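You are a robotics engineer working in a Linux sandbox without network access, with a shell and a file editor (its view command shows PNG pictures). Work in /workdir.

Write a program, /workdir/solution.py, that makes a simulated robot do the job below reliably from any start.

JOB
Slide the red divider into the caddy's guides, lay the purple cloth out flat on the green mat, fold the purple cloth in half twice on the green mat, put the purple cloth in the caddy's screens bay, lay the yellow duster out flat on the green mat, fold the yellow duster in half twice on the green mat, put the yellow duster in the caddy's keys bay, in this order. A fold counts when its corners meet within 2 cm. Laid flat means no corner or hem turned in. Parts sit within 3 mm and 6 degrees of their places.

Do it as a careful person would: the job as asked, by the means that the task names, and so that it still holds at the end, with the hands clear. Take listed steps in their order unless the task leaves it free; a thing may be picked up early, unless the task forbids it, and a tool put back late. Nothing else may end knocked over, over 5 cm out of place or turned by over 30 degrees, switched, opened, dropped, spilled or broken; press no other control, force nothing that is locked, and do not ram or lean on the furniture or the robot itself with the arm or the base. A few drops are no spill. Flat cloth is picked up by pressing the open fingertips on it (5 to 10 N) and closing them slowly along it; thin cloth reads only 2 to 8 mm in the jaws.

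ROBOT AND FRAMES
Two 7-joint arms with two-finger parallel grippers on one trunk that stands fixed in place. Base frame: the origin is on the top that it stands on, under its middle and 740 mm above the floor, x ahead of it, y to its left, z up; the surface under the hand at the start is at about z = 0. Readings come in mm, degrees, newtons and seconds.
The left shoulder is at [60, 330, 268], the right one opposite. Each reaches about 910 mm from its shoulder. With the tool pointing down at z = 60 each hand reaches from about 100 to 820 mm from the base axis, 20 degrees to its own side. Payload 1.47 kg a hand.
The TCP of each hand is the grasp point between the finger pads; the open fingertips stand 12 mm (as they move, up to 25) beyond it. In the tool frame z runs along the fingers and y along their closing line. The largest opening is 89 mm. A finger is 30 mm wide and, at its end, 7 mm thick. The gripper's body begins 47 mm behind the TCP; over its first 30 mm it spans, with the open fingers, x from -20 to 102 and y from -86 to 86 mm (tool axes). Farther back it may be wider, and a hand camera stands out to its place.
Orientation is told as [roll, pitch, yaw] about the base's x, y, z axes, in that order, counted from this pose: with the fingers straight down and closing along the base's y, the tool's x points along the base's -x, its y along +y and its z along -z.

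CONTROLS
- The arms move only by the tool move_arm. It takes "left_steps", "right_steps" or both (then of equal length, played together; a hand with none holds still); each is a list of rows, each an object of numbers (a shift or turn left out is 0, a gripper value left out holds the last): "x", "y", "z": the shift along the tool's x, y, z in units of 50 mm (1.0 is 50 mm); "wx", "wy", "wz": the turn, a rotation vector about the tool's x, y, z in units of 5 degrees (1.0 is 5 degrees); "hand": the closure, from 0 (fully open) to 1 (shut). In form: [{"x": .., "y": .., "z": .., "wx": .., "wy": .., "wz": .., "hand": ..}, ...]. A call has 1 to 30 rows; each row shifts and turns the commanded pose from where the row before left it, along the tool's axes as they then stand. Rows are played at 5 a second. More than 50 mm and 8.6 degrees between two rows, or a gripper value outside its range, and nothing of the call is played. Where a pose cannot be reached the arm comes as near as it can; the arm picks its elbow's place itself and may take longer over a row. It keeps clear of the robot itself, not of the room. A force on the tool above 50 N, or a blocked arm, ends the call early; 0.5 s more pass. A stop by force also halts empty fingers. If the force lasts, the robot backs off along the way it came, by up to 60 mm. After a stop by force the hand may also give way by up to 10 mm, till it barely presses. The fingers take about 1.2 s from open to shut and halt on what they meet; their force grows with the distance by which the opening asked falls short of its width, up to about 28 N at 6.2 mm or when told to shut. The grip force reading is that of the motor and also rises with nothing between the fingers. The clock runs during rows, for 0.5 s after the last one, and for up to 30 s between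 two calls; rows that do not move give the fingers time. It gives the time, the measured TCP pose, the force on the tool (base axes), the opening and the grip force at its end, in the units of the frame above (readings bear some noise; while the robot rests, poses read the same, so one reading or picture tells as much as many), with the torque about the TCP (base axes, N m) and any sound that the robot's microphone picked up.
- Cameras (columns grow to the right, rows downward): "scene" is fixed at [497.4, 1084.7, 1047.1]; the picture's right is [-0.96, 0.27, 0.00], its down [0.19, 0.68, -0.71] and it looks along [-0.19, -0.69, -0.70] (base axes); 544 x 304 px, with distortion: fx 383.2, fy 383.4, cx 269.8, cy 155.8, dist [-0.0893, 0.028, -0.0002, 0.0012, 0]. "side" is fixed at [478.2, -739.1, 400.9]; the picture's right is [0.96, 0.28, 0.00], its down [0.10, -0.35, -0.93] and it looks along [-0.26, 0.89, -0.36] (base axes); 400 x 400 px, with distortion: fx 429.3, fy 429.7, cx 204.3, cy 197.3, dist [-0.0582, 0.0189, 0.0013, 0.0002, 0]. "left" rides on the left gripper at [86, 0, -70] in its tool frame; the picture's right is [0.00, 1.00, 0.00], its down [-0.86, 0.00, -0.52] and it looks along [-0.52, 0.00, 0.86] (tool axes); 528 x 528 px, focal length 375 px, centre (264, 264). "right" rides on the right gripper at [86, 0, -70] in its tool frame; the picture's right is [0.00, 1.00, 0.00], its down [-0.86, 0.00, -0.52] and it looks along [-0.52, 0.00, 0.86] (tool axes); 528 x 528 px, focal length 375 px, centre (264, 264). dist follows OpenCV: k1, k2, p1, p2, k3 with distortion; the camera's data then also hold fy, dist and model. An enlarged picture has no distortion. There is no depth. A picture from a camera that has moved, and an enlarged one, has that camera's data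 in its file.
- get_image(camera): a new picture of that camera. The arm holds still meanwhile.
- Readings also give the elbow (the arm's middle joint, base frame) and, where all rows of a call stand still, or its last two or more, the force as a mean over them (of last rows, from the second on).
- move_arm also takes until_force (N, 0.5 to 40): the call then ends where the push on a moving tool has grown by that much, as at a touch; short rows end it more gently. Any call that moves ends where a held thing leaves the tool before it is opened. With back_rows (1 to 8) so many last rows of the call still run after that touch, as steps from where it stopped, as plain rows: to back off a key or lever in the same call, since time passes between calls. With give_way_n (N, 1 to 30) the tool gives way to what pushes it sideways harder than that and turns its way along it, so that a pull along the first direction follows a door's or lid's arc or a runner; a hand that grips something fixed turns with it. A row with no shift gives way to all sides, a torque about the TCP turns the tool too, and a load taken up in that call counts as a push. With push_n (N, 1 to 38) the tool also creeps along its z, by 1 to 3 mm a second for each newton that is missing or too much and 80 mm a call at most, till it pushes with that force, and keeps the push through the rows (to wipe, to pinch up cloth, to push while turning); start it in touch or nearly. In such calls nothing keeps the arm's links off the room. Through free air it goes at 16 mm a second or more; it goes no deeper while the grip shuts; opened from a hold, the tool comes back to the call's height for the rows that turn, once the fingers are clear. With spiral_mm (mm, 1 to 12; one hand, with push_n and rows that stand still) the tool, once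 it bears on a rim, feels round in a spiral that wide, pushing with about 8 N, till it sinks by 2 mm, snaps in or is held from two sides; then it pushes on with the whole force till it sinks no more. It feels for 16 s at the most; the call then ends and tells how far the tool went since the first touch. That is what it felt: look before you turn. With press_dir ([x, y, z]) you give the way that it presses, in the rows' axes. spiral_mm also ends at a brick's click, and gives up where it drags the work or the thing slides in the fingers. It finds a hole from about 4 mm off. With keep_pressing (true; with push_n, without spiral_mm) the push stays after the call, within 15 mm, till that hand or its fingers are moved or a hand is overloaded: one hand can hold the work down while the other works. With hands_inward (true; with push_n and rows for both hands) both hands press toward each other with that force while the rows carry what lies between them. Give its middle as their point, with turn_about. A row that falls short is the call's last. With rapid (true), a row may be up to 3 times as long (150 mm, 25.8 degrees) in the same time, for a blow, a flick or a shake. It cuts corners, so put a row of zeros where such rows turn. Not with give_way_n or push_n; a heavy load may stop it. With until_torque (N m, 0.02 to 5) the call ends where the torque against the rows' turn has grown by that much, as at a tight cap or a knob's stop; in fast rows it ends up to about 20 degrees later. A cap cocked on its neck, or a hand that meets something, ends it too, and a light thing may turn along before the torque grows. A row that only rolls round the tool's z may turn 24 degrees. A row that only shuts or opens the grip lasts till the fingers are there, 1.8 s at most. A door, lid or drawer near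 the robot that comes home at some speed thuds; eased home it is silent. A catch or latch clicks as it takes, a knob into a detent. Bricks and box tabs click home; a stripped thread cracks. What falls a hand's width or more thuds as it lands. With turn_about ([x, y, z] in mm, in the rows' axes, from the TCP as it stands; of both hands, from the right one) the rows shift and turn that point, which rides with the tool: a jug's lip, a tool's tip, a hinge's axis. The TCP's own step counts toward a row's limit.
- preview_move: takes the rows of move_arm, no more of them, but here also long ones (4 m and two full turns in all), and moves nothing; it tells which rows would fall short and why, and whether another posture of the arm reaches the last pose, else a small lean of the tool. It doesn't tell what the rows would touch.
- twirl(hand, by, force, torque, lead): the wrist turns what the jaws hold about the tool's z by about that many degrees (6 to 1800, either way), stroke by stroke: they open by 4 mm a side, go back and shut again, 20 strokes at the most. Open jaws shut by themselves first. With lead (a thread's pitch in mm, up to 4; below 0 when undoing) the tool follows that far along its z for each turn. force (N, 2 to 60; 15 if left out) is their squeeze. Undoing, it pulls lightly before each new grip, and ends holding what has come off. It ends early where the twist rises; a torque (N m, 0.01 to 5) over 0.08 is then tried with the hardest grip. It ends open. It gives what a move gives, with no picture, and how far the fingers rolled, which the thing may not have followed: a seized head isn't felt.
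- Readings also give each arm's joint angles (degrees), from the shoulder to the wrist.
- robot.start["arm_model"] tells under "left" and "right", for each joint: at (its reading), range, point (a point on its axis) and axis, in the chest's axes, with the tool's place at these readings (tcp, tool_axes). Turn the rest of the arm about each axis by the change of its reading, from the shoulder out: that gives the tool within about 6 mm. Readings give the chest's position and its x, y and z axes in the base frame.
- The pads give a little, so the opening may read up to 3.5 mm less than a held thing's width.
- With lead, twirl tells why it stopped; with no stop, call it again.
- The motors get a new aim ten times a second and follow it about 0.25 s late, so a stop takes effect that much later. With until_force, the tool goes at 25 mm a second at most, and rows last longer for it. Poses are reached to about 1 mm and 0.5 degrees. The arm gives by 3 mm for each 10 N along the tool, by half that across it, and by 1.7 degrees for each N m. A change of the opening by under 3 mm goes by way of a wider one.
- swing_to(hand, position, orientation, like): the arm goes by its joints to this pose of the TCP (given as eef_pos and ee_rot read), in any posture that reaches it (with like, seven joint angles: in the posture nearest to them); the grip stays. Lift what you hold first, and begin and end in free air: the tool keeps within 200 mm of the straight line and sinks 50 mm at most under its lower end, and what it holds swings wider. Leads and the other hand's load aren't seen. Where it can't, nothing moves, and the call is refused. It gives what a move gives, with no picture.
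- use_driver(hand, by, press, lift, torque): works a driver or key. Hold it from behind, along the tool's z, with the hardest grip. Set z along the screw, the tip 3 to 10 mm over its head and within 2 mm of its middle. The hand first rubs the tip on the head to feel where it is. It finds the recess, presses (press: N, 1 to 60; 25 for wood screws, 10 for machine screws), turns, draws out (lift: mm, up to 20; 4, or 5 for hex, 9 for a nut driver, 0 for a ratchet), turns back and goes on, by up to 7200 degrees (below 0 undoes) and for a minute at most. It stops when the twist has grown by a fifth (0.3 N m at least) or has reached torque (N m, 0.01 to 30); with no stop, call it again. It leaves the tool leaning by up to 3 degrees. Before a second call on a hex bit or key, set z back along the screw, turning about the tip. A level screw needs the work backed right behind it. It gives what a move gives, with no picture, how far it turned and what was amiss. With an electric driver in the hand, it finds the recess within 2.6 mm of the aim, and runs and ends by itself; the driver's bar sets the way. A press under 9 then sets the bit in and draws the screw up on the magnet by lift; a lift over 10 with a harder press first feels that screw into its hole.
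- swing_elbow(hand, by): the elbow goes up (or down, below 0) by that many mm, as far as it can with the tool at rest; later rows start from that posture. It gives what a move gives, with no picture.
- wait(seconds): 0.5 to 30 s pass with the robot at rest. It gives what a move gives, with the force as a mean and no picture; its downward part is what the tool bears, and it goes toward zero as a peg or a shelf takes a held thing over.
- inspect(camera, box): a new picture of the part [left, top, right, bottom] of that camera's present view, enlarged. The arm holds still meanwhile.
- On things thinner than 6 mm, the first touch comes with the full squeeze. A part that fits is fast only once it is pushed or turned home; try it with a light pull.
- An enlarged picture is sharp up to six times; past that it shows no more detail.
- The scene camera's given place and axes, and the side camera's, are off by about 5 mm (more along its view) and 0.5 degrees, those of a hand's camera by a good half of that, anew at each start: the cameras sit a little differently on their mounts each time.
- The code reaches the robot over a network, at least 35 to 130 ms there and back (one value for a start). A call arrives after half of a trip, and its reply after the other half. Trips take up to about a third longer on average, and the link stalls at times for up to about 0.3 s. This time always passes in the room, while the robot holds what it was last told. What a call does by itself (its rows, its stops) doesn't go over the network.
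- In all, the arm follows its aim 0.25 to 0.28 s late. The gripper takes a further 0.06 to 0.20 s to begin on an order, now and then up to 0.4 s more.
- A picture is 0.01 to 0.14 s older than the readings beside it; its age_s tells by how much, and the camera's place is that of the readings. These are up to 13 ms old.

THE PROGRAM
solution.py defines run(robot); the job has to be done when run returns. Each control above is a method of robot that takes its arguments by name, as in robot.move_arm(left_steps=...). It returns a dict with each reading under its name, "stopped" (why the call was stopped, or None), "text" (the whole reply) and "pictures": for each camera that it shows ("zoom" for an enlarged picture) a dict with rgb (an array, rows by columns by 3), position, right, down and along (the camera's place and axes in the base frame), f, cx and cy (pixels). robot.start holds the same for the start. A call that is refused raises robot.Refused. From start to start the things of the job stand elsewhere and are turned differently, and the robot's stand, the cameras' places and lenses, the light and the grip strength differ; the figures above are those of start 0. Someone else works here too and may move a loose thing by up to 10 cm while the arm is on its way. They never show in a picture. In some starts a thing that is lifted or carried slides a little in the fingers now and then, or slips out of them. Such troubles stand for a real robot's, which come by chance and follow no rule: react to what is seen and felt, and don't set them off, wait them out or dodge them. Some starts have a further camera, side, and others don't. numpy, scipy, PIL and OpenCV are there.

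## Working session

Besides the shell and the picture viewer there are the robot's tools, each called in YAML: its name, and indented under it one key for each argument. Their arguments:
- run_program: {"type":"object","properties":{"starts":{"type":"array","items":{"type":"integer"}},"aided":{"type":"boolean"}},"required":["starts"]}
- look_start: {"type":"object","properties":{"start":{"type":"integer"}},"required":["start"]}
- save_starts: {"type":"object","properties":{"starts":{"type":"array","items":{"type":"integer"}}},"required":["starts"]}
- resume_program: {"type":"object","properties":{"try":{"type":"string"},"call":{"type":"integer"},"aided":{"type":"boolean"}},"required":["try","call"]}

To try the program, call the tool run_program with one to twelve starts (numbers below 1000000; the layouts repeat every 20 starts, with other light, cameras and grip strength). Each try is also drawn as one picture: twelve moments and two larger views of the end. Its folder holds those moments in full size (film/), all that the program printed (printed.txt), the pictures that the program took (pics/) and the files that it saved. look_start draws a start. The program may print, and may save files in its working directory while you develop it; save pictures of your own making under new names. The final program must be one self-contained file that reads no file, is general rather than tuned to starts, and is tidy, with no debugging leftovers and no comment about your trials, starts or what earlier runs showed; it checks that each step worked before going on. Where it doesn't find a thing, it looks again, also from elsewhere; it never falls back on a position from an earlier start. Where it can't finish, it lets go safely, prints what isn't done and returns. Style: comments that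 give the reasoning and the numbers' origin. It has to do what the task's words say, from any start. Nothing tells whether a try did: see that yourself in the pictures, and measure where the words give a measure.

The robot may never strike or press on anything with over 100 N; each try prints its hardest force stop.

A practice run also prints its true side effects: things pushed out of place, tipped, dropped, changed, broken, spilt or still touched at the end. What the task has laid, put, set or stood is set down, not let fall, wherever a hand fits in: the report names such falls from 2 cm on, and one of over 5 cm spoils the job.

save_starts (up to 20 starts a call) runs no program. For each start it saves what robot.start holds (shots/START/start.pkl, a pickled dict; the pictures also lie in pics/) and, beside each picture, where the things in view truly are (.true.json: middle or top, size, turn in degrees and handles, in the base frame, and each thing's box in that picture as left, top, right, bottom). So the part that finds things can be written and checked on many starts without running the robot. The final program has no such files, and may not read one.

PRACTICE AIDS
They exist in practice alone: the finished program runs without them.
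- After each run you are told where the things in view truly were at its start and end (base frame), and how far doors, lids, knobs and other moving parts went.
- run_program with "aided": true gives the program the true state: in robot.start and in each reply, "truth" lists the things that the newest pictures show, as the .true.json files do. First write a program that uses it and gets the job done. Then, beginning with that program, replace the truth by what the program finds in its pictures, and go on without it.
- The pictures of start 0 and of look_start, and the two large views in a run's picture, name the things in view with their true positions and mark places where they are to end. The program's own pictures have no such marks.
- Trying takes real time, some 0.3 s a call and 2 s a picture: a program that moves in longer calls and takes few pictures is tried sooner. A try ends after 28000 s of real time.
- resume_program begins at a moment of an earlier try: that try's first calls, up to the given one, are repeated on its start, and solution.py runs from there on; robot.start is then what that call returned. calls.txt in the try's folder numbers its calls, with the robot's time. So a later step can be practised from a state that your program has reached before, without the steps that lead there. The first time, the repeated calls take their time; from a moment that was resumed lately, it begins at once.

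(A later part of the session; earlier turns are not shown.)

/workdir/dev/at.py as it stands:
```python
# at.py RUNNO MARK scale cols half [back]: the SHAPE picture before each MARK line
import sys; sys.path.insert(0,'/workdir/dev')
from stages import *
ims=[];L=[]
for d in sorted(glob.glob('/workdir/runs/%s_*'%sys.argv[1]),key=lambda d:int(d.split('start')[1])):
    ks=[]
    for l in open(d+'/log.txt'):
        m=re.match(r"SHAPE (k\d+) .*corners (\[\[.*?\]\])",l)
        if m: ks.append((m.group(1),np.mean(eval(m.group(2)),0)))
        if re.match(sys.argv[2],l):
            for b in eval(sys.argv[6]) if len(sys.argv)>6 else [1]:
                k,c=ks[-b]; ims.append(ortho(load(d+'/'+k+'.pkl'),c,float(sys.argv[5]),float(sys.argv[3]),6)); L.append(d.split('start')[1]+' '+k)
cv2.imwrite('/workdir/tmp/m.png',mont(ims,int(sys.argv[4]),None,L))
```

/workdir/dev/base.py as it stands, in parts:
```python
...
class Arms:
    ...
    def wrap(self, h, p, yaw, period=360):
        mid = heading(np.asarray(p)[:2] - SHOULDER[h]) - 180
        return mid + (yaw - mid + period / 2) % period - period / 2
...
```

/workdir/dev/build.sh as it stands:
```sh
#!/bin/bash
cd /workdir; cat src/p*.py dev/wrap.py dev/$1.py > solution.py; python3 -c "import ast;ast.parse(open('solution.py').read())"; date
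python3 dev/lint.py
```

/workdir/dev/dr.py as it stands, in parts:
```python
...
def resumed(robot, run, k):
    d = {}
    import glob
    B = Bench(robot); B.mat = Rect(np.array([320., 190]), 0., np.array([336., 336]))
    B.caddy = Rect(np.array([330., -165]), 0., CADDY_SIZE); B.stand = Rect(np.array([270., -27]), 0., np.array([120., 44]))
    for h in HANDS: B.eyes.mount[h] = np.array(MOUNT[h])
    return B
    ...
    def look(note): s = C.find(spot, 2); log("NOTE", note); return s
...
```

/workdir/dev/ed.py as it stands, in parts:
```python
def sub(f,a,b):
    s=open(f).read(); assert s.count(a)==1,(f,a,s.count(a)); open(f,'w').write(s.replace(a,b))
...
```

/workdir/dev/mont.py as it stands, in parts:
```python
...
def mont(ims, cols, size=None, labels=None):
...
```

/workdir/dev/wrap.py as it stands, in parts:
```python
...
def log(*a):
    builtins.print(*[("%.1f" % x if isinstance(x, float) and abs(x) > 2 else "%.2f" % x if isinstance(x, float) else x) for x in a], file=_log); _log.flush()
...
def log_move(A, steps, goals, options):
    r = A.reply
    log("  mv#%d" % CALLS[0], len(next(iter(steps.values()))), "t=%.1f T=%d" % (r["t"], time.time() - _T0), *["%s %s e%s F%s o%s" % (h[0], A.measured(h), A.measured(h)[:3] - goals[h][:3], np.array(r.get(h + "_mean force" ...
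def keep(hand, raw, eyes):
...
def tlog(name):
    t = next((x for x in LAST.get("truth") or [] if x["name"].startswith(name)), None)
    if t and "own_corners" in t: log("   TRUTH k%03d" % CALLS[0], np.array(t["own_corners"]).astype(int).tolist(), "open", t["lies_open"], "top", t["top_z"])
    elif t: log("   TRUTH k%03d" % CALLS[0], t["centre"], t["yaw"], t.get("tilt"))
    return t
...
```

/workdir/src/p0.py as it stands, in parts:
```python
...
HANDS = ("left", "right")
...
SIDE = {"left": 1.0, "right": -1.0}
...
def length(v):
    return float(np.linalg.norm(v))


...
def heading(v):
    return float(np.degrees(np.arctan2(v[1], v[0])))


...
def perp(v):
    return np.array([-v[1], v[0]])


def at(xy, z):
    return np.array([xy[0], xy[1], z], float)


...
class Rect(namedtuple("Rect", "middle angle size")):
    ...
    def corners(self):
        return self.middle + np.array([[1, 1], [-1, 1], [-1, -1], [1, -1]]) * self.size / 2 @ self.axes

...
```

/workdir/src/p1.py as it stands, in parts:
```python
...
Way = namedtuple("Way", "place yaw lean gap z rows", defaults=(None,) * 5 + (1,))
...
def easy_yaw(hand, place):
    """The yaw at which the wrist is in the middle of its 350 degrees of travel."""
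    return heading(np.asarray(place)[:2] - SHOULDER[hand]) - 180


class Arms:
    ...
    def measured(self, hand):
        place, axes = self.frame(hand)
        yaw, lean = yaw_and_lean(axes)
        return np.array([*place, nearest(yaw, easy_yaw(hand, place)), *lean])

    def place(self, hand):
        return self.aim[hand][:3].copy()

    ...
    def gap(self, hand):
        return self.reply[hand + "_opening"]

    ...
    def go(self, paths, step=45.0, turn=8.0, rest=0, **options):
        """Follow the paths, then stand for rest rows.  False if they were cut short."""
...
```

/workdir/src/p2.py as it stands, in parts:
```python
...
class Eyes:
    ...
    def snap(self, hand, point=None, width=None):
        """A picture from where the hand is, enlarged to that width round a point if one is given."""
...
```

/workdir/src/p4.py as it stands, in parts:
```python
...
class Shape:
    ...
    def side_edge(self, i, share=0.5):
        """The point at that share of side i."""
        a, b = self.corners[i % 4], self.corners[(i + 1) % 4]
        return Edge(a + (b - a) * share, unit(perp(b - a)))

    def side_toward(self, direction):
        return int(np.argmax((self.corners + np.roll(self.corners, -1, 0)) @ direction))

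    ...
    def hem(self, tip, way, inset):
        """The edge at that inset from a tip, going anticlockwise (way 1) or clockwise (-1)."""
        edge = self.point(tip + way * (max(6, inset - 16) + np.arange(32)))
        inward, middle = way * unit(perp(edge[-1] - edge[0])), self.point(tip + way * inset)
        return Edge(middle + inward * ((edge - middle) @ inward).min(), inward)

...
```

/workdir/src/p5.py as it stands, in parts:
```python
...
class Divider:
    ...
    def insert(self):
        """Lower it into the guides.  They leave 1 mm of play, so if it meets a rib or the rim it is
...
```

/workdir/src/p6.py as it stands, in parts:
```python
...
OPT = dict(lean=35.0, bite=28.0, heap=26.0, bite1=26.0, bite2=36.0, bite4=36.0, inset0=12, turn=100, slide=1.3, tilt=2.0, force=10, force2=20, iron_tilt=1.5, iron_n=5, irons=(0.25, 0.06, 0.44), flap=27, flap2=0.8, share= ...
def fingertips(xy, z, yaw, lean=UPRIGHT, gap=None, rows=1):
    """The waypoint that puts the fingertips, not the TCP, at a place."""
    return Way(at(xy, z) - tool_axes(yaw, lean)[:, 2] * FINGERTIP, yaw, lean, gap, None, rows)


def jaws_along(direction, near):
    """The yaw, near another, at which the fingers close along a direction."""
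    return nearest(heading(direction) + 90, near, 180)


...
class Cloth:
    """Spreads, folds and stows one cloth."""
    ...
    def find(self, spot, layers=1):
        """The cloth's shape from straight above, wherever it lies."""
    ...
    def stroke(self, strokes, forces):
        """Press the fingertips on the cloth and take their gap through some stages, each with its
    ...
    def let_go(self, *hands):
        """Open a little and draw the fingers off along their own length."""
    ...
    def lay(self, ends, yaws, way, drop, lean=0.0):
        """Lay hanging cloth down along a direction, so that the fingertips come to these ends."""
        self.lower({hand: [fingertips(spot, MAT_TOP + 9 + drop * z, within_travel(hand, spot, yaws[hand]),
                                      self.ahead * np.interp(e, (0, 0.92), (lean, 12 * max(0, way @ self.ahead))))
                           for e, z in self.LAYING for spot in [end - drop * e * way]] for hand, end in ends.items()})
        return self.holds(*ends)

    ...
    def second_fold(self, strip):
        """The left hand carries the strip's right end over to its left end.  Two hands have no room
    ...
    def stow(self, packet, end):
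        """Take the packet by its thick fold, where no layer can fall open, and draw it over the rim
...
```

```bash
cd /workdir && cat dev/d4.py dev/res.py dev/mkres.sh dev/ed.py; sed -n 130,270p src/p5.py
```

```text
def dev_run(robot):
    B = resumed(robot, 0, 0); A = B.arms
    C = Cloth(B, "yellow", "yellow"); spot = C.home + [60, 0]
    def look(note): s = C.find(spot, 2); log("NOTE", note); return s
    robot.wait(seconds=30); s = look("waited")
    far = s.side_toward(C.ahead)
    e = {"left": s.side_edge(far, 0.94), "right": s.side_edge(far, 0.06)}
    for secs, f, d in ((1, 8, 10), (12, 25, 16)):
        A.go({h: C.approach(h, e[h].place + 40 * e[h].inward, C.apart[h], UPRIGHT, 2) for h in HANDS})
        A.go({h: [fingertips(e[h].place + 40 * e[h].inward, 10, C.apart[h], rows=3), fingertips(e[h].place + d * e[h].inward, 8, C.apart[h], rows=5)] for h in HANDS})
        for _ in range(1 + secs // 6): A.go({h: Way(rows=min(30, 5 + 5 * secs)) for h in HANDS}, push_n=f)
        A.go({h: Way(z=100) for h in HANDS})
        look("pressed %d" % secs)
    robot.wait(seconds=30); robot.wait(seconds=30); look("waited")
    B.eyes.go_to("left", np.array([470., 400, 120]), -90, -25); B.eyes.snap("left")
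def resumed(robot, run, k):
    d = {}
    import glob
    B = Bench(robot); B.mat = Rect(np.array([320., 190]), 0., np.array([336., 336]))
    B.caddy = Rect(np.array([330., -165]), 0., CADDY_SIZE); B.stand = Rect(np.array([270., -27]), 0., np.array([120., 44]))
    for h in HANDS: B.eyes.mount[h] = np.array(MOUNT[h])
    return B
#!/bin/bash
# mkres.sh RUN body.py  -> solution.py with that run's calibration
cd /workdir
python3 - $1 > dev/dr.py <<'P'
import sys,re
t=open('/workdir/runs/'+sys.argv[1]+'/log.txt').read()
print("MOUNT =",{h:eval(l)[:6] for h,l in re.findall(r"CALIB (\w+) (\[.*?\])",t)})
P
cat dev/res.py dev/$2.py >> dev/dr.py; dev/build.sh dr
def sub(f,a,b):
    s=open(f).read(); assert s.count(a)==1,(f,a,s.count(a)); open(f,'w').write(s.replace(a,b))
def between(f,a,b,new):
    s=open(f).read(); i=s.index(a); j=s.index(b,i) if b else len(s); open(f,'w').write(s[:i]+new+s[j:])
    def __init__(self, bench):
        self.bench, self.arms, self.eyes = bench, bench.arms, bench.eyes

    def find(self, spot):
        """The divider's pose from three views, and the first of them, which is from high above."""
        for place in self.bench.sightings("red", 600, spot):
            self.bench.park(OTHER[self.HAND])
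            views = [self.eyes.look(self.HAND, at(place, 400))]
            for pixels in views[0].blobs("red", 30, 600)[:1]:
                rough = Rect.around(views[0].on_level(pixels, 30))
                yaw = nearest(rough.angle, easy_yaw(self.HAND, rough.middle), 180)
                views += [self.eyes.look(self.HAND, at(rough.middle + rough.axes[1] * aside, 270), yaw)
                          for aside in (-70, 70)]
                guess = [standing(rough.middle, rough.angle)]
                pose = fit_divider(views, guess, (0, 1, 2, 4, 5)) or fit_divider(views, guess)
                tlog("red divider")  # DEV
                if pose:
                    return *pose, views[0]
        raise Unfinished("the red divider is not to be seen")

    @staticmethod
    def seated(place, axes, caddy):
        """Beside the ribs it would be 7 mm off the middle, on top of them 40 mm too high."""
        return (length(place[:2] - caddy.middle) < 3.5 and abs(place[2] - CADDY_FLOOR) < 5
                and abs(axes[:2, 0] @ caddy.axes[1]) > np.cos(np.radians(2.2)))

    def held(self):
        return 8 < self.arms.gap(self.HAND) < 15

    def let_go(self):
        self.arms.go({self.HAND: [Way(gap=40), Way(z=150)]})

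    def pick(self, place, axes):
        hand, arms = self.HAND, self.arms
        yaw, lean = yaw_and_lean(axes @ TOOL_DOWN)
        yaw = nearest(yaw, easy_yaw(hand, place), 180)
        grip = place + axes[:, 2] * self.GRIP
        arms.go({hand: Way(grip + 60 * axes[:, 2], yaw, lean if length(lean) > 3 else UPRIGHT, 40)}, rest=2)
        # It may have been moved while the hand was on its way.
        picture = self.eyes.snap(hand)
        blobs = picture.blobs("red", 30, 300)
        if not blobs or np.percentile(np.abs(off_divider(picture, blobs[0], place, axes)), 95) > 3:
            return False
        if arms.go({hand: Way(grip)}, step=10, until_force=6):
            arms.go({hand: Way(gap=0)}, rest=1)
            if self.held():
                arms.go({hand: [Way(z=max(self.CARRY, grip[2] + 20)), Way(lean=UPRIGHT)]}, step=12)
        if not self.held():
            self.let_go()
        return self.held()

    def sight(self):
        """Carry it to the caddy.  Returns the hand's spot and yaw that put it over the slots, or None.
        The camera is straight over one end of the plate; with the plate a little to one side,
        the same picture shows that end and its guide, so the camera's own errors cancel."""
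        hand, arms, bench = self.HAND, self.arms, self.bench
        for _ in range(3):
            caddy = bench.caddy
            yaw = nearest(caddy.angle + 90, easy_yaw(hand, caddy.middle), 180)
            outward = -toward(yaw)
            arms.go({hand: Way(at(caddy.middle + 13 * perp(outward), self.CARRY), yaw, UPRIGHT)}, step=20, rest=2)
            if not self.held():
                break
            near = caddy.middle + outward * GUIDE_SPAN / 2
            picture = self.eyes.snap(hand, at(near + 7 * perp(outward), GUIDE_TOP), 80)
            tlog("red divider")  # DEV
            guide = guide_near(picture, near, heading(outward))
            levels = self.CARRY - self.GRIP + np.array([0, DIVIDER_PLATE[1, 2]])
            blobs = picture.blobs("red", levels[1], 30)
            labels = caddy_by_labels(self.eyes.snap(hand)) or caddy
            if blobs and guide is not None and length(guide - near) < 5 and abs(nearest(labels.angle - caddy.angle, 0)) < 1.5:
                # The outline is partly the upper edge's and partly the lower one's, so the plate
                # is what it covers on both levels.  Blur makes it 0.4 mm too long.
                edges = [picture.on_level(blobs[0], z) @ np.array([outward, perp(outward)]).T for z in levels]
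                edges = [edge[edge[:, 0] > edge[:, 0].max() - 6] for edge in edges]
                low, high = np.max([e.min(0) for e in edges], 0), np.min([e.max(0) for e in edges], 0)
                end = outward * (high[0] - 0.4) + perp(outward) * (low[1] + high[1]) / 2
                now = arms.measured(hand)
                reach = turned([0, 0, yaw - now[3]])[:2, :2] @ (end - now[:2])
                log("SIGHT", guide + outward * (DIVIDER_PLATE[1, 0] - GUIDE_SPAN) / 2 - reach, reach)  # DEV
                return guide + outward * (DIVIDER_PLATE[1, 0] - GUIDE_SPAN) / 2 - reach, yaw
            if not bench.find_caddy(caddy.middle):
                break
        return None

    def insert(self):
        """Lower it into the guides.  They leave 1 mm of play, so if it meets a rib or the rim it is
        tried again, swung a little about the end that was sighted or shifted along its length."""
        hand, arms = self.HAND, self.arms
        home = Way(z=CADDY_FLOOR + self.GRIP - 5)
        for stray in (1.0, 1.0, 1.8):
            aim = self.sight()
            if aim is None:
                break
            spot, yaw = aim
            for swing, along in stray * np.array([(0, 0), (0, -1.1), (0, 1.1), (0.5, 0), (-0.5, 0)]):
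                arms.settle(hand, spot + toward(yaw + swing) * (GUIDE_SPAN / 2 + along) - toward(yaw) * GUIDE_SPAN / 2, yaw + swing)
                arms.go({hand: home}, step=4, until_force=3)
                height = arms.place(hand)[2]
                log("PROBE", swing, along, height - self.GRIP)  # DEV
                if height - self.GRIP < GUIDE_TOP - 12:
                    # Both ends are in; the guides lead it the rest of the way.
                    arms.go({hand: home}, step=2, until_force=6)
                    return True
                arms.go({hand: Way(z=height + 5)})
            arms.go({hand: Way(z=self.CARRY)})
        return False

    def fit(self):
        bench, arms = self.bench, self.arms
        spot = bench.glimpse("red", 600, bench.mat.middle - (0, 250))
        if not bench.find_caddy(spot - (0, 100)):
            raise Unfinished("the caddy and its guides are not to be seen")
        for _ in range(6):
            place, axes, view = self.find(spot)
            bench.stand = bench.stand or Rect(place[:2], heading(axes[:, 0]), STAND_SIZE)
            caddy = caddy_by_labels(view) or bench.caddy
            if self.seated(place, axes, caddy):
                bench.caddy = caddy
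                return
            spot = place[:2]
            if not self.pick(place, axes):
                continue
            taken = Way(arms.place(self.HAND), arms.yaw(self.HAND), UPRIGHT)
            if not self.insert() and self.held():
                # Put it back, to take it anew.
                arms.go({self.HAND: taken}, step=20)
                arms.settle(self.HAND, spot, taken.yaw)
                arms.go({self.HAND: Way(z=self.GRIP)}, step=4, until_force=4)
            self.let_go()
            spot = arms.place(self.HAND)[:2]
        raise Unfinished("the divider does not sit in the guides")
```

```bash
cd /workdir && cp -r src old/src5 && python3 - <<'E'
exec(open('dev/ed.py').read())
sub('dev/wrap.py','''*[(k, v) for k, v in r.items() if "short" in k''','''("SHORT " + r["text"][:400].replace("\\n", " | ") + str([r[h + "_joint angles"] for h in goals])) if not options and max(length(A.measured(h)[:3] - goals[h][:3]) for h in goals) > 12 else "", *[(k, v) for k, v in r.items() if "short" in k''')
E
cat > dev/d4.py <<'E'
def pinch(C, grips, gap, force):
    A = C.arms
    C.stroke({h: (spot, np.zeros(2), yaw, 0, (gap, 14, 0)) for h, (spot, yaw) in grips.items()}, (force, 6))
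    A.go({h: Way(z=A.place(h)[2] + 12, gap=0) for h in grips}, step=7, rest=1)
    log("TAKE", gap, {h: A.gap(h) for h in grips})
def dev_run(robot):
    B = resumed(robot, 0, 0); A = B.arms
    C = Cloth(B, "purple", "purple")
    s = C.find(C.home)
    near = s.side_toward(-C.ahead); way = s.side_edge(near).inward
    grips = {}
    for h in HANDS:
        e = s.side_edge(s.side_toward(SIDE[h] * C.left))
        grips[h] = e.place + 40 * e.inward, jaws_along(way, C.apart[h])
    pinch(C, grips, 40, 8)
    A.go({h: fingertips(g[0] - 20 * way, 125, g[1]) for h, g in grips.items()}, step=15, rest=2)
    robot.get_image(camera="scene")
    C.lay({h: g[0] + 80 * way for h, g in grips.items()}, {h: g[1] for h, g in grips.items()}, way, 106, 35)
    C.let_go(*HANDS)
    s = C.find(C.home + 30 * C.ahead, 2); log("FOLD1")
    way = s.side_edge(s.side_toward(C.left)).inward
    yaw = jaws_along(way, easy_yaw("left", s.middle))
    pinch(C, {"left": (s.corners.mean(0), yaw)}, 50, 15)
    A.go({"left": fingertips(s.middle, 70, yaw)}, step=15, rest=2)
    B.eyes.look("right", at(s.middle + (190, -60), 150), heading([190, -60]) - 180, -30); tlog("purple")
E
dev/mkres.sh 035_start21 d4
```

```text
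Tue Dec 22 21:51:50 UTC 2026
attr? from_matrix 463
attr? from_matrix 181
unused ['truth', 'layout']
opt set()
```

resume_program:
  try: "035_start21"
  call: 95
  aided: true

```text
start 21: the program ran to its end; ended at 268 s after 24 calls; force stops 0; side effects: screen cloth is still touched; picture: runs/040_start21/film.png
truly, at the start (base frame, mm): red divider middle [203.0, -25.0, 34.0], turned -8.0 degrees; purple cloth middle [248.0, 497.0, 20.0], its own corners [[263.0, 506.0, 1.0], [242.0, 410.0, 1.0], [242.0, 420.0, 2.0], [193.0, 580.0, 1.0]], 21% lying open; green mat top [320.0, 190.0, 2.0], turned 90.0 degrees; caddy's screens bay top [240.0, -165.0, 4.0], turned -90.0 degrees; yellow duster middle [456.0, 494.0, 20.0], its own corners [[497.0, 484.0, 1.0], [463.0, 382.0, 1.0], [393.0, 466.0, 38.0], [493.0, 584.0, 1.0]], 28% lying open; caddy's keys bay top [420.0, -165.0, 4.0], turned -90.0 degrees; cleaning caddy middle [330.0, -165.0, 23.0], turned -90.0 degrees; divider stand middle [203.0, -25.0, 11.0], turned -8.0 degrees
truly, at the end (base frame, mm): red divider middle [328.0, -165.0, 33.0], turned 90.0 degrees; purple cloth middle [379.0, 162.0, 24.0], its own corners [[332.0, 35.0, 3.0], [327.0, 100.0, 4.0], [313.0, 193.0, 20.0], [334.0, 289.0, 3.0]], 38% lying open; green mat top [320.0, 190.0, 2.0], turned 90.0 degrees; caddy's screens bay top [238.0, -164.0, 4.0], turned -90.0 degrees; yellow duster middle [456.0, 494.0, 20.0], its own corners [[497.0, 484.0, 1.0], [463.0, 382.0, 1.0], [393.0, 466.0, 38.0], [493.0, 584.0, 1.0]], 28% lying open; caddy's keys bay top [418.0, -165.0, 4.0], turned -90.0 degrees; divider stand middle [203.0, -25.0, 11.0], turned -8.0 degrees; cleaning caddy middle [328.0, -164.0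, 23.0], turned -90.0 degrees
```

```bash
cd /workdir; cut -c1-250 runs/040_start21/log.txt; ls runs/040_start21 runs/040_start21/pics; cat dev/mont.py; python3 - <<'E'
import cv2,glob,numpy as np
fs=sorted(glob.glob('/workdir/runs/040_start21/pics/*.png'))[-4:]
ims=[cv2.imread(f) for f in fs]; ims=[cv2.resize(i,(i.shape[1]*500//i.shape[0],500)) for i in ims]
cv2.imwrite('/workdir/tmp/m.png',np.hstack(ims[1:]))
E
```

```text
  mv#3 3 t=203.0 T=248 l [ 293.5  165.9  335.9 -179.9  -18.9   -0.1] e[ 1.  -0.1  0.1] F[0.1 0.4 0.1] o88.2   
   TRUTH k004 [[486, 34, 13], [234, 30, 3], [239, 278, 19], [491, 285, 8]] open 0.97 top 19.0
SHAPE k004 cover 1.00 corners [[234, 32], [486, 35], [491, 285], [236, 281]] sides [251.9 250.4 255.8 248.8] missing [2.1 4.  0.7 2.1] crooked [2.  3.7 1.6 0.7]
  mv#5 21 t=207.9 T=251 l [364.  244.3  45.9 -90.5  -0.1   0.1] e[-0.1  1.3  2.9] F[ 0.5 -0.3 -0.4] o39.7 r [ 360.8   73.9   42.6 -270.6   -0.2    0. ] e[ 1.7  0.5 -0.4] F[0.3 0.5 0.4] o39.8   
  mv#6 3 t=209.1 T=252 l [366.3 244.4  32.4 -90.5  -0.1   0.1] e[2.2 1.4 0.4] F[-0.3  0.3 -0.1] o39.7 r [ 359.4   72.5   33.  -270.6   -0.2    0. ] e[ 0.3 -0.9  1. ] F[-0.6  0.  -0.2] o39.8   
  mv#7 12 t=214.4 T=269 l [366.5 243.8  28.2 -90.6   0.    0.2] e[ 2.4  0.8 -3.8] F[-1.8  0.4  7.8] o12.4 r [ 359.6   73.5   28.4 -270.3   -0.1   -0.4] e[ 0.5  0.1 -3.6] F[-1.6 -1.1  7.5] o12.4 {'push_n': 8}  
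  mv#8 4 t=225.8 T=301 l [366.7 243.7  27.7 -90.7  -0.2   0.1] e[ 2.6  0.7 -0.5] F[-1.5  0.1  6. ] o2.2 r [ 360.7   73.2   27.9 -270.5   -0.3   -0.3] e[ 1.6 -0.2 -0.5] F[-0.6  0.1  5.8] o2.1 {'push_n': 6}  
  mv#9 3 t=227.0 T=305 l [365.4 244.6  37.7 -90.7  -0.1   0.1] e[ 1.3  1.6 -2. ] F[ 0.2 -0.1 -0.4] o2.2 r [ 359.2   72.3   37.  -270.5   -0.1   -0.1] e[ 0.1 -1.1 -2.9] F[-0.1  0.5 -0.7] o2.1   
TAKE 40 {'left': 2.2, 'right': 2.1}
  mv#10 10 t=229.5 T=314 l [345.3 244.5 151.6 -90.6  -0.1   0.1] e[1.1 1.3 1.6] F[-0.4  0.   0.2] o2.2 r [ 340.4   73.4  149.  -270.5   -0.1   -0.1] e[ 1.3 -0.2 -1. ] F[-0.2 -0.2 -0.3] o2.1   
  mv#12 10 t=232.9 T=327 l [458.7 242.8  31.8 -90.5  35.    0.3] e[0.2 0.4 0.3] F[ 1.4 -0.5  0. ] o2.2 r [ 452.9   71.3   31.7 -270.8   34.8   -0.3] e[-0.6 -1.5  0.2] F[0.  0.4 0.4] o2.1   
  mv#13 5 t=235.6 T=332 l [484.8 243.5 108.6 -90.5  35.    0.3] e[ 0.5  1.1 -1.4] F[-0.1 -1.1 -0.6] o14.4 r [ 481.    72.9  109.1 -270.7   34.8   -0.3] e[ 1.7  0.1 -0.9] F[0.3 0.9 0.4] o14.2   
  mv#14 18 t=240.5 T=334 r [ 351.9 -141.6  257.1 -146.7   -0.3   -0.2] e[ 1.9 -1.6 -2.9] F[ 0.3 -0.6 -0.1] o14.2   
  mv#15 16 t=245.0 T=337 l [ 321.4  165.6  335.  -180.1  -19.2    0. ] e[-1.1 -0.4 -0.8] F[-0.3  0.1  0.2] o89.2   
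   TRUTH k016 [[325, 32, 3], [326, 33, 4], [337, 283, 20], [333, 288, 3]] open 0.50 top 20.0
SHAPE k016 cover 0.51 corners [[331, 287], [324, 32], [450, 33], [459, 284]] sides [255.  126.6 251.4 127.5] missing [3.7 3.8 1.9 2. ] crooked [1.6 1.3 2.2 1.7]
FOLD1
  mv#17 10 t=247.7 T=339 l [ 390.5  158.3   44.4 -181.3   -0.1    0. ] e[-0.4 -0.7  1.4] F[-0.1  0.5 -0.2] o49.5   
  mv#18 3 t=248.9 T=340 l [ 391.6  158.1   30.9 -181.3   -0.1    0.1] e[ 0.7 -0.9 -1.1] F[-0.1 -0.1  0.4] o49.5   
  mv#19 15 t=254.9 T=353 l [ 394.3  156.4   28.6 -181.3   -0.2    0.2] e[ 3.4 -2.6 -3.4] F[-1.9  1.2 14.6] o12.9 {'push_n': 15}  
  mv#20 4 t=261.5 T=370 l [ 392.1  157.9   28.3 -181.3    0.     0.1] e[ 1.2 -1.1 -0.3] F[-0.5  0.5  6.1] o2.9 {'push_n': 6}  
  mv#21 3 t=263.2 T=374 l [ 390.   158.8   37.7 -181.3    0.1   -0. ] e[-0.9 -0.2 -2.6] F[ 0.5 -0.8  0.4] o2.0   
TAKE 50 {'left': 2.0}
  mv#22 6 t=264.9 T=378 l [ 391.8  158.    93.6 -181.3   -0.1    0.1] e[ 0.  -0.5 -1.4] F[0.1 0.4 0. ] o2.0   
  mv#23 10 t=267.5 T=385 r [ 481.8  130.7  130.8 -197.6   28.6   -9.5] e[ 4.4 -0.8 -1.6] F[ 0.7 -6.1  3.3] o88.4   
   TRUTH k024 [[332, 35, 3], [327, 100, 4], [313, 193, 20], [334, 289, 3]] open 0.38 top 84.0
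END real 387.6
runs/040_start21:
calls.txt
film
film.png
k004.pkl
k016.pkl
k024.pkl
log.txt
pics
printed.txt
solution.py

runs/040_start21/pics:
121_zoom.json
121_zoom.png
122_left.json
122_left.png
123_right.json
123_right.png
125_zoom.json
125_zoom.png
134_scene.json
134_scene.png
140_zoom.json
140_zoom.png
149_right.json
149_right.png
import sys, cv2, numpy as np, os
def mont(ims, cols, size=None, labels=None):
    out=[]
    h=size or max(i.shape[0] for i in ims)
    ims=[cv2.resize(i,(int(i.shape[1]*h/i.shape[0]),h),interpolation=cv2.INTER_AREA if h<i.shape[0] else cv2.INTER_CUBIC) for i in ims]
    w=max(i.shape[1] for i in ims)
    for k,i in enumerate(ims):
        if i.ndim==2: i=cv2.cvtColor(i,cv2.COLOR_GRAY2BGR)
        c=np.zeros((h,w,3),np.uint8); c[:,:i.shape[1]]=i
        if labels: cv2.putText(c,labels[k],(4,16),0,0.5,(0,0,0),3); cv2.putText(c,labels[k],(4,16),0,0.5,(255,255,255),1)
        out.append(c)
    while len(out)%cols: out.append(np.zeros((h,w,3),np.uint8))
    return np.vstack([np.hstack(out[i:i+cols]) for i in range(0,len(out),cols)])
if __name__=="__main__":
    o,cols,size=sys.argv[1],int(sys.argv[2]),int(sys.argv[3])
    fs=sys.argv[4:]
    cv2.imwrite(o,mont([cv2.imread(f) for f in fs],cols,size,[os.path.basename(f)[:-4] for f in fs]))
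```

View /workdir/tmp/m.png

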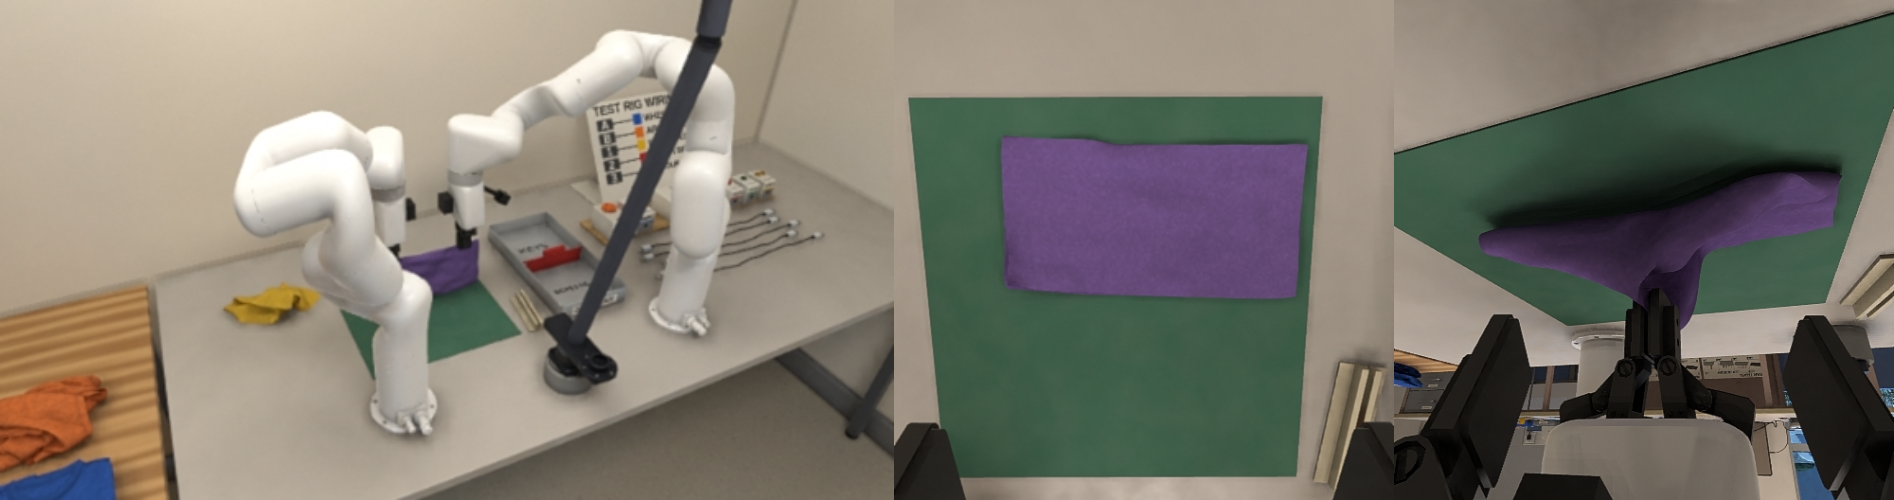

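```bash
cd /workdir && tail -12 runs/040_start21/calls.txt; cat > dev/d4.py <<'E'
def pinch(C, grips, gap, force, last=0):
    A = C.arms
    C.stroke({h: (spot, np.zeros(2), yaw, 0, (gap, 14, last)) for h, (spot, yaw) in grips.items()}, (force, 6))
def dev_run(robot):
    B = resumed(robot, 0, 0); A = B.arms; h = "left"
    C = Cloth(B, "purple", "purple")
    s = C.find(C.home + 30 * C.ahead, 2)
    crease = s.side_edge(s.side_toward(C.ahead)); way = -perp(crease.inward) * np.sign(perp(crease.inward) @ C.left)
    yaw = jaws_along(way, easy_yaw(h, s.middle)); mid = s.corners.mean(0)
    pinch(C, {h: (crease.place + 12 * crease.inward, yaw)}, 72, 8, 5)
    B.eyes.snap(h); tlog("purple")
    A.go({h: [Way(z=A.place(h)[2] + 10, rows=2), Way(gap=50)]})
    B.eyes.snap(h); tlog("purple")
    A.go({h: [Way(z=70), fingertips(mid, 45, yaw), fingertips(mid, 6, yaw, rows=4)]}, rest=1)
    B.eyes.snap(h); tlog("purple")
    A.go({h: [Way(gap=g) for g in np.linspace(46, 0, 10)]}, rest=2)
    B.eyes.snap(h); tlog("purple")
    A.go({h: fingertips(mid - 40 * way, 125, yaw)}, step=15, rest=2)
    B.eyes.snap(h); tlog("purple")
    C.lay({h: mid + 70 * way}, {h: yaw}, way, 100, 35)
    C.let_go(h)
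    s = C.find(mid, 4); log("FOLD2")
E
dev/mkres.sh 035_start21 d4
```

```text
108 235.6 s move_arm
109 240.5 s move_arm
110 245.0 s move_arm
111 245.1 s inspect
112 247.7 s move_arm
113 248.9 s move_arm
114 254.9 s move_arm
115 261.5 s move_arm
116 263.2 s move_arm
117 264.9 s move_arm
118 267.5 s move_arm
119 267.5 s get_image
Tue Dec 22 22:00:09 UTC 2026
attr? from_matrix 463
attr? from_matrix 181
unused ['truth', 'layout']
opt set()
```

resume_program:
  try: "040_start21"
  call: 111
  aided: true

```text
start 21: the program ran to its end; ended at 279 s after 21 calls; force stops 0; side effects: none; picture: runs/041_start21/film.png
truly, at the start (base frame, mm): red divider middle [203.0, -25.0, 34.0], turned -8.0 degrees; purple cloth middle [248.0, 497.0, 20.0], its own corners [[263.0, 506.0, 1.0], [242.0, 410.0, 1.0], [242.0, 420.0, 2.0], [193.0, 580.0, 1.0]], 21% lying open; green mat top [320.0, 190.0, 2.0], turned 90.0 degrees; caddy's screens bay top [240.0, -165.0, 4.0], turned -90.0 degrees; yellow duster middle [456.0, 494.0, 20.0], its own corners [[497.0, 484.0, 1.0], [463.0, 382.0, 1.0], [393.0, 466.0, 38.0], [493.0, 584.0, 1.0]], 28% lying open; caddy's keys bay top [420.0, -165.0, 4.0], turned -90.0 degrees; cleaning caddy middle [330.0, -165.0, 23.0], turned -90.0 degrees; divider stand middle [203.0, -25.0, 11.0], turned -8.0 degrees
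truly, at the end (base frame, mm): red divider middle [328.0, -165.0, 33.0], turned 90.0 degrees; purple cloth middle [395.0, 141.0, 15.0], its own corners [[397.0, 86.0, 3.0], [354.0, 130.0, 5.0], [322.0, 180.0, 10.0], [402.0, 262.0, 3.0]], 30% lying open; green mat top [320.0, 190.0, 2.0], turned 90.0 degrees; caddy's screens bay top [238.0, -164.0, 4.0], turned -90.0 degrees; yellow duster middle [456.0, 494.0, 20.0], its own corners [[497.0, 484.0, 1.0], [463.0, 382.0, 1.0], [393.0, 466.0, 38.0], [493.0, 584.0, 1.0]], 28% lying open; caddy's keys bay top [418.0, -165.0, 4.0], turned -90.0 degrees; cleaning caddy middle [328.0, -164.0, 23.0], turned -90.0 degrees; divider stand middle [203.0, -25.0, 11.0], turned -8.0 degrees; lead plug middle [260.0, -408.0, 7.0], turned 0.0 degrees; lead plug middle [296.0, -428.0, 7.0], turned 0.0 degrees; lead plug middle [188.0, -398.0, 7.0], turned 0.0 degrees; lead plug middle [224.0, -448.0, 7.0], turned 0.0 degrees; lead plug middle [152.0, -458.0, 7.0], turned 0.0 degrees
```

```bash
cd /workdir; cut -c1-200 runs/041_start21/log.txt; cat > dev/pics.py <<'E'
# pics.py RUN n cols size: the last n pictures of a try
import sys,glob; sys.path.insert(0,'/workdir/dev')
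from mont import *
fs=sorted(glob.glob('/workdir/runs/%s/pics/*.png'%sys.argv[1]))[-int(sys.argv[2]):]
ims=[cv2.imread(f) for f in fs]; ims=[cv2.convertScaleAbs(i,alpha=min(1.8,235/np.percentile(i,99))) for i in ims]
cv2.imwrite('/workdir/tmp/m.png',mont(ims,int(sys.argv[3]),int(sys.argv[4]),[os.path.basename(f)[:-4] for f in fs]))
E
python3 dev/pics.py 041_start21 6 3 440
```

```text
  mv#3 3 t=246.4 T=79 l [ 322.9  165.7  336.2 -180.1  -19.     0.4] e[ 0.4 -0.3  0.4] F[ 0.1 -0.1  0.3] o88.7   
   TRUTH k004 [[325, 32, 3], [326, 33, 4], [337, 283, 20], [333, 288, 3]] open 0.50 top 20.0
SHAPE k004 cover 0.51 corners [[331, 287], [324, 32], [450, 33], [459, 284]] sides [255.2 126.2 251.5 127.7] missing [3.9 3.7 1.9 2. ] crooked [1.6 1.2 2.  1.8]
  mv#5 11 t=249.2 T=81 l [ 441.8  158.3   43.6 -182.1    0.2    0.3] e[-0.5 -0.4  0.6] F[ 0.5  0.5 -0.2] o71.4   
  mv#6 3 t=250.4 T=82 l [ 440.6  158.5   31.7 -182.1    0.2    0.4] e[-1.7 -0.2 -0.3] F[ 0.5  0.2 -0.5] o71.4   
  mv#7 20 t=257.4 T=102 l [ 442.7  156.5   28.9 -182.1    0.1    0.7] e[ 0.4 -2.2 -3.1] F[-0.5  0.1  8.2] o14.1 {'push_n': 8}  
  mv#8 3 t=258.9 T=109 l [ 442.7  156.6   28.8 -182.3   -0.1    0.6] e[ 0.4 -2.1 -0.1] F[ 0.2 -1.9  5.8] o8.5 {'push_n': 6}  
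   TRUTH k009 [[339, 33, 3], [345, 58, 6], [352, 268, 17], [345, 288, 3]] open 0.39 top 37.0
  mv#10 3 t=261.0 T=117 l [ 440.2  158.2   34.4 -181.9    0.1    0.1] e[-2.1 -0.5 -4.4] F[ 0.9 -0.4 -0.3] o49.8   
   TRUTH k011 [[347, 33, 3], [346, 51, 5], [350, 278, 13], [345, 287, 3]] open 0.45 top 30.0
  mv#12 8 t=263.2 T=122 l [ 390.3  157.8   27.6 -181.9    0.     0.1] e[-0.5 -1.2 -3.4] F[0.  0.4 0.3] o49.8   
   TRUTH k013 [[347, 33, 3], [347, 49, 5], [351, 281, 13], [345, 287, 3]] open 0.45 top 28.0
  mv#14 12 t=268.0 T=137 l [ 390.8  157.5   28.7 -182.2   -0.1    0.2] e[ 0.5 -0.3  1.1] F[-0.3  0.5  3.2] o8.8   
   TRUTH k015 [[347, 33, 3], [346, 67, 4], [340, 257, 21], [345, 287, 3]] open 0.43 top 36.0
  mv#16 11 t=270.9 T=147 l [ 392.5  200.5  148.7 -182.1    0.1    0.2] e[ 0.2  1.5 -1.3] F[-0.2  0.4  0.1] o8.8   
   TRUTH k017 [[398, 86, 3], [348, 167, 35], [339, 197, 21], [345, 283, 3]] open 0.25 top 148.0
  mv#18 9 t=273.4 T=158 l [ 403.8   88.5   33.4 -182.    35.2    0. ] e[ 1.2 -0.5  1.9] F[-0.3  1.3  4.9] o2.5   
  mv#19 5 t=276.2 T=166 l [ 428.4   88.6  112.5 -181.9   34.8    0.1] e[-0.  -0.4  2.5] F[0.7 0.1 0.3] o14.0   
  mv#20 9 t=278.6 T=168 l [ 329.8  160.9  337.7 -179.6  -18.9   -0. ] e[-2.5  1.9  1.9] F[-0.3  0.4  0.2] o88.7   
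   TRUTH k021 [[397, 86, 3], [354, 130, 5], [322, 180, 10], [402, 262, 3]] open 0.30 top 54.0
SHAPE k021 cover 0.30 corners [[296, 232], [343, 44], [475, 78], [428, 266]] sides [193.7 136.3 193.7 136.3] missing [60.2  3.8 42.6 18.8] crooked [37.3 28.8 25.1 51.5]
FOLD2
END real 169.2
```

View /workdir/tmp/m.png

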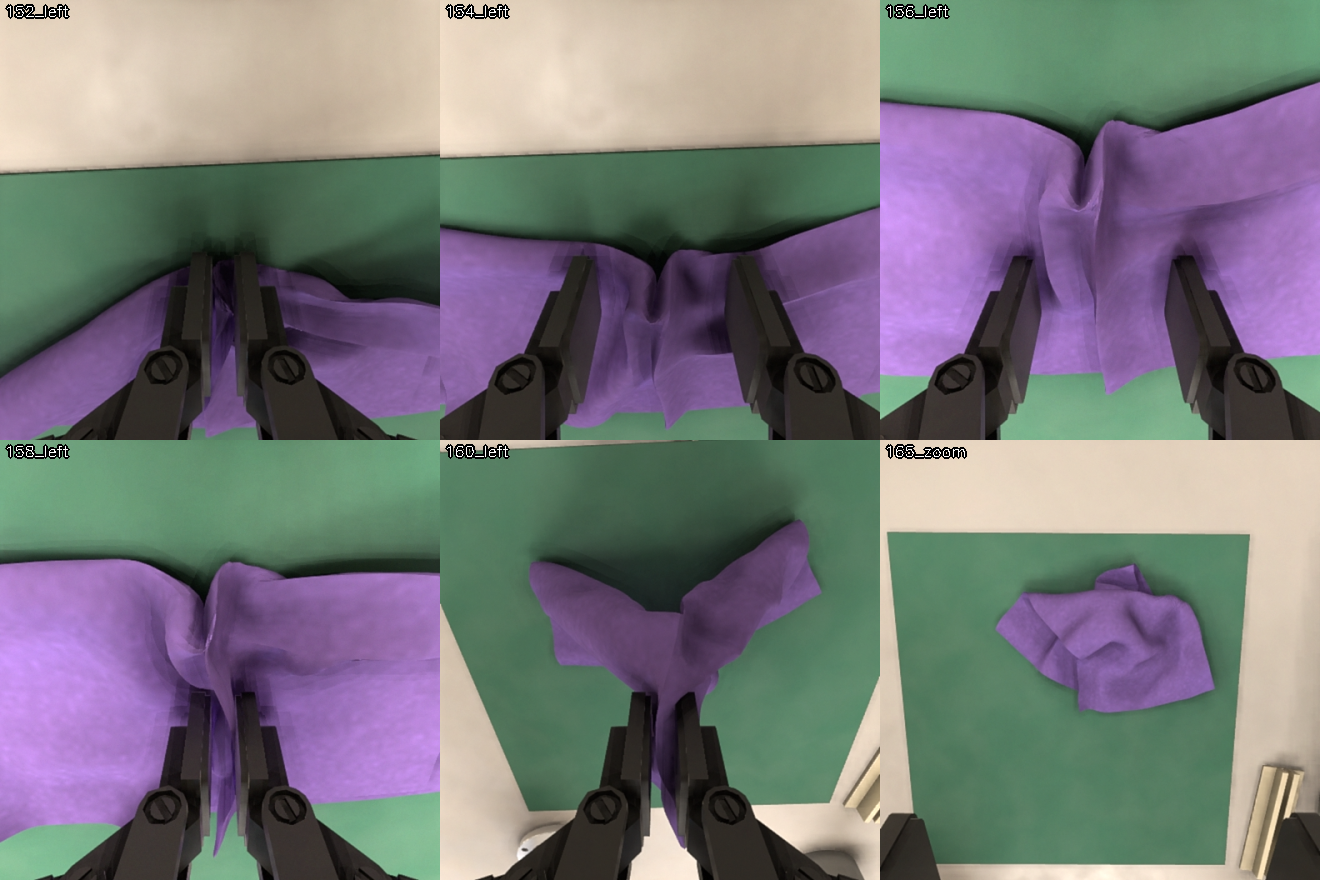

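```bash
cd /workdir && cat > dev/d4.py <<'E'
def dev_run(robot):
    B = resumed(robot, 0, 0); A = B.arms; h = "left"
    C = Cloth(B, "purple", "purple")
    s = C.find(C.home + 30 * C.ahead, 2)
    OPT.update(bite2=36., share=0.55, flap2=0.6)
    p = C.second_fold(s)
    C.stow(p, -1)
E
dev/mkres.sh 035_start21 d4
```

```text
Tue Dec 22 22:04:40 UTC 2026
attr? from_matrix 463
attr? from_matrix 181
unused ['truth', 'layout']
opt set()
```

resume_program:
  try: "040_start21"
  call: 111
  aided: true

```text
start 21: the program ran to its end; ended at 328 s after 40 calls; force stops 0; side effects: none; picture: runs/042_start21/film.png
truly, at the start (base frame, mm): red divider middle [203.0, -25.0, 34.0], turned -8.0 degrees; purple cloth middle [248.0, 497.0, 20.0], its own corners [[263.0, 506.0, 1.0], [242.0, 410.0, 1.0], [242.0, 420.0, 2.0], [193.0, 580.0, 1.0]], 21% lying open; green mat top [320.0, 190.0, 2.0], turned 90.0 degrees; caddy's screens bay top [240.0, -165.0, 4.0], turned -90.0 degrees; yellow duster middle [456.0, 494.0, 20.0], its own corners [[497.0, 484.0, 1.0], [463.0, 382.0, 1.0], [393.0, 466.0, 38.0], [493.0, 584.0, 1.0]], 28% lying open; caddy's keys bay top [420.0, -165.0, 4.0], turned -90.0 degrees; cleaning caddy middle [330.0, -165.0, 23.0], turned -90.0 degrees; divider stand middle [203.0, -25.0, 11.0], turned -8.0 degrees
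truly, at the end (base frame, mm): red divider middle [328.0, -165.0, 33.0], turned 90.0 degrees; purple cloth middle [254.0, -159.0, 9.0], its own corners [[202.0, -198.0, 12.0], [244.0, -84.0, 31.0], [205.0, -90.0, 21.0], [200.0, -87.0, 7.0]], 27% lying open; green mat top [320.0, 190.0, 2.0], turned 90.0 degrees; caddy's screens bay top [238.0, -164.0, 4.0], turned -90.0 degrees; yellow duster middle [456.0, 494.0, 20.0], its own corners [[497.0, 484.0, 1.0], [463.0, 382.0, 1.0], [393.0, 466.0, 38.0], [493.0, 584.0, 1.0]], 28% lying open; caddy's keys bay top [418.0, -165.0, 4.0], turned -90.0 degrees; cleaning caddy middle [328.0, -164.0, 23.0], turned -90.0 degrees; divider stand middle [203.0, -25.0, 11.0], turned -8.0 degrees; lead plug middle [188.0, -398.0, 7.0], turned 0.0 degrees; lead plug middle [260.0, -408.0, 7.0], turned 0.0 degrees; lead plug middle [224.0, -448.0, 7.0], turned 0.0 degrees; lead plug middle [296.0, -428.0, 7.0], turned 0.0 degrees; lead plug middle [152.0, -458.0, 7.0], turned 0.0 degrees
```

```bash
cd /workdir; grep -v "mv#" runs/042_start21/log.txt | cut -c1-200;  python3 dev/at.py 042 "PEEK2|FOLD2|STOWED" 2.4 3 95
```

```text
   TRUTH k004 [[325, 32, 3], [326, 33, 4], [337, 283, 20], [333, 288, 3]] open 0.50 top 20.0
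SHAPE k004 cover 0.51 corners [[331, 287], [324, 32], [450, 33], [459, 284]] sides [254.9 126.2 251.5 127.8] missing [3.5 3.6 1.9 2.1] crooked [1.5 1.1 2.2 1.9]
TAKE 36.0 {'left': 6.9}
   TRUTH k013 [[345, 147, 5], [342, 286, 24], [336, 284, 18], [333, 288, 3]] open 0.29 top 31.0
SHAPE k013 cover 0.29 corners [[340, 286], [312, 130], [452, 159], [462, 286]] sides [159.2 143.3 127.3 121.5] missing [ 1.5 13.6  0.5  4.7] crooked [8.1 1.2 1.  1.1]
PEEK2
IRON
IRON
IRON
   TRUTH k027 [[343, 173, 5], [334, 312, 16], [335, 289, 5], [332, 288, 3]] open 0.28 top 23.0
SHAPE k027 cover 0.28 corners [[340, 315], [310, 147], [454, 173], [460, 276]] sides [170.5 146.1 102.8 126.9] missing [ 3.5 14.5  0.9  1. ] crooked [10.   1.3  0.5  4.6]
FOLD2
NEAT [-23.2   0.9  20.1  44.5] 14.5 10.0
TAKE 36.0 {'right': 2.3}
  divider fit [0.84, 0.84] [ 330.5 -165.9    4. ] [ 0.   0.  89.9]
   TRUTH k036 [[205, -50, 168], [246, -32, 39], [206, -22, 55], [197, -69, 53]] open 0.09 top 191.0
HANG
   TRUTH k040 [[202, -198, 12], [244, -84, 31], [205, -90, 21], [200, -87, 7]] open 0.27 top 31.0
SHAPE k040 cover 0.30 corners [[206, -80], [171, -223], [330, -224], [328, -103]] sides [146.6 158.4 120.6 124.1] missing [ 6.9 10.1  4.   0.3] crooked [6.4 4.2 4.1 7.3]
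STOWED 16.1
END real 184.1
```

View /workdir/tmp/m.png

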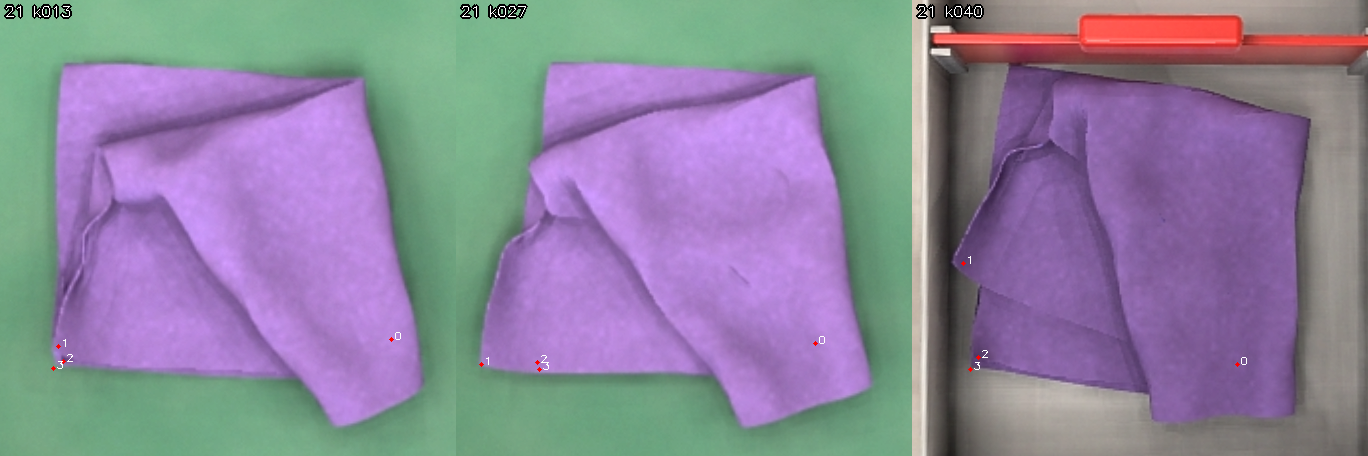

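```bash
cd /workdir && grep "mv#" runs/042_start21/log.txt | sed -n 2,9p | cut -c1-200; cat > dev/d4.py <<'E'
def dev_run(robot):
    B = resumed(robot, 0, 0); A = B.arms; h = "left"
    C = Cloth(B, "purple", "purple")
    s = C.find(C.home + 30 * C.ahead, 2)
    end = s.side_toward(-C.left); hem = s.side_edge(end, 0.45); yaw = jaws_along(hem.inward, -360)
    go = A.go
    def spy(*a, **k):
        r = go(*a, **k); B.eyes.snap(h, A.place(h) - (0, 0, 20), 130); tlog("purple"); return r
    A.go = spy
    C.stroke({h: (hem.place + hem.inward * 36, -hem.inward, yaw, 2, (44, 30, 18, 0))}, (20, 20, 6))
    A.go({h: Way(A.place(h) + at(2 * hem.inward, 12), gap=0)}, step=7, rest=1)
    A.go({h: Way(A.place(h) + at(10 * hem.inward, 25), gap=0)}, step=7, rest=1)
    A.go({h: Way(A.place(h) + at(40 * hem.inward, 25), gap=0)}, step=7, rest=1)
E
dev/mkres.sh 035_start21 d4
```

```text
  mv#5 11 t=249.2 T=4 l [ 392.7   45.3   43.8 -179.8    0.1   -2.1] e[-0.3 -0.4  0.8] F[-0.7  0.4  0.4] o43.8   
  mv#6 3 t=250.4 T=5 l [ 391.6   45.4   32.1 -179.8    0.1   -2.1] e[-1.4 -0.3  0.1] F[ 0.1 -0.2 -0.4] o43.8   
  mv#7 12 t=253.3 T=13 l [ 392.8   54.9   27.8 -180.1    0.1   -1.8] e[-0.2 -3.8 -4.2] F[-7.2  0.9 20.8] o17.2 {'push_n': 20}  
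  mv#8 5 t=255.4 T=20 l [ 392.8   64.3   28.2 -179.8   -0.1   -1.5] e[-0.2 -3.4  0.4] F[ 1.1 -2.1  4.4] o7.3 {'push_n': 6}  
  mv#9 3 t=256.6 T=24 l [ 391.1   69.5   36.6 -179.8    0.1   -1.9] e[-1.9 -0.2 -3.6] F[ 0.1  1.5 -0.4] o6.9   
  mv#10 18 t=260.8 T=35 l [ 400.9  277.9   31.6 -181.4    0.6   35.2] e[-0.6 -0.3 -1.9] F[ 0.6 -0.5 -0.2] o7.5   
  mv#11 5 t=262.6 T=39 l [ 402.8  304.6  107.8 -181.3    0.8   34.9] e[ 0.7  0.6 -2.2] F[-0.5  0.  -0.3] o19.2   
  mv#12 8 t=264.7 T=40 l [ 342.7  218.6  334.7 -179.7  -18.9    0.1] e[ 0.2  2.6 -1.1] F[-0.7  0.1  0.5] o88.5   
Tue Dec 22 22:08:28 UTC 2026
attr? from_matrix 463
attr? from_matrix 181
unused ['truth', 'layout']
opt set()
```

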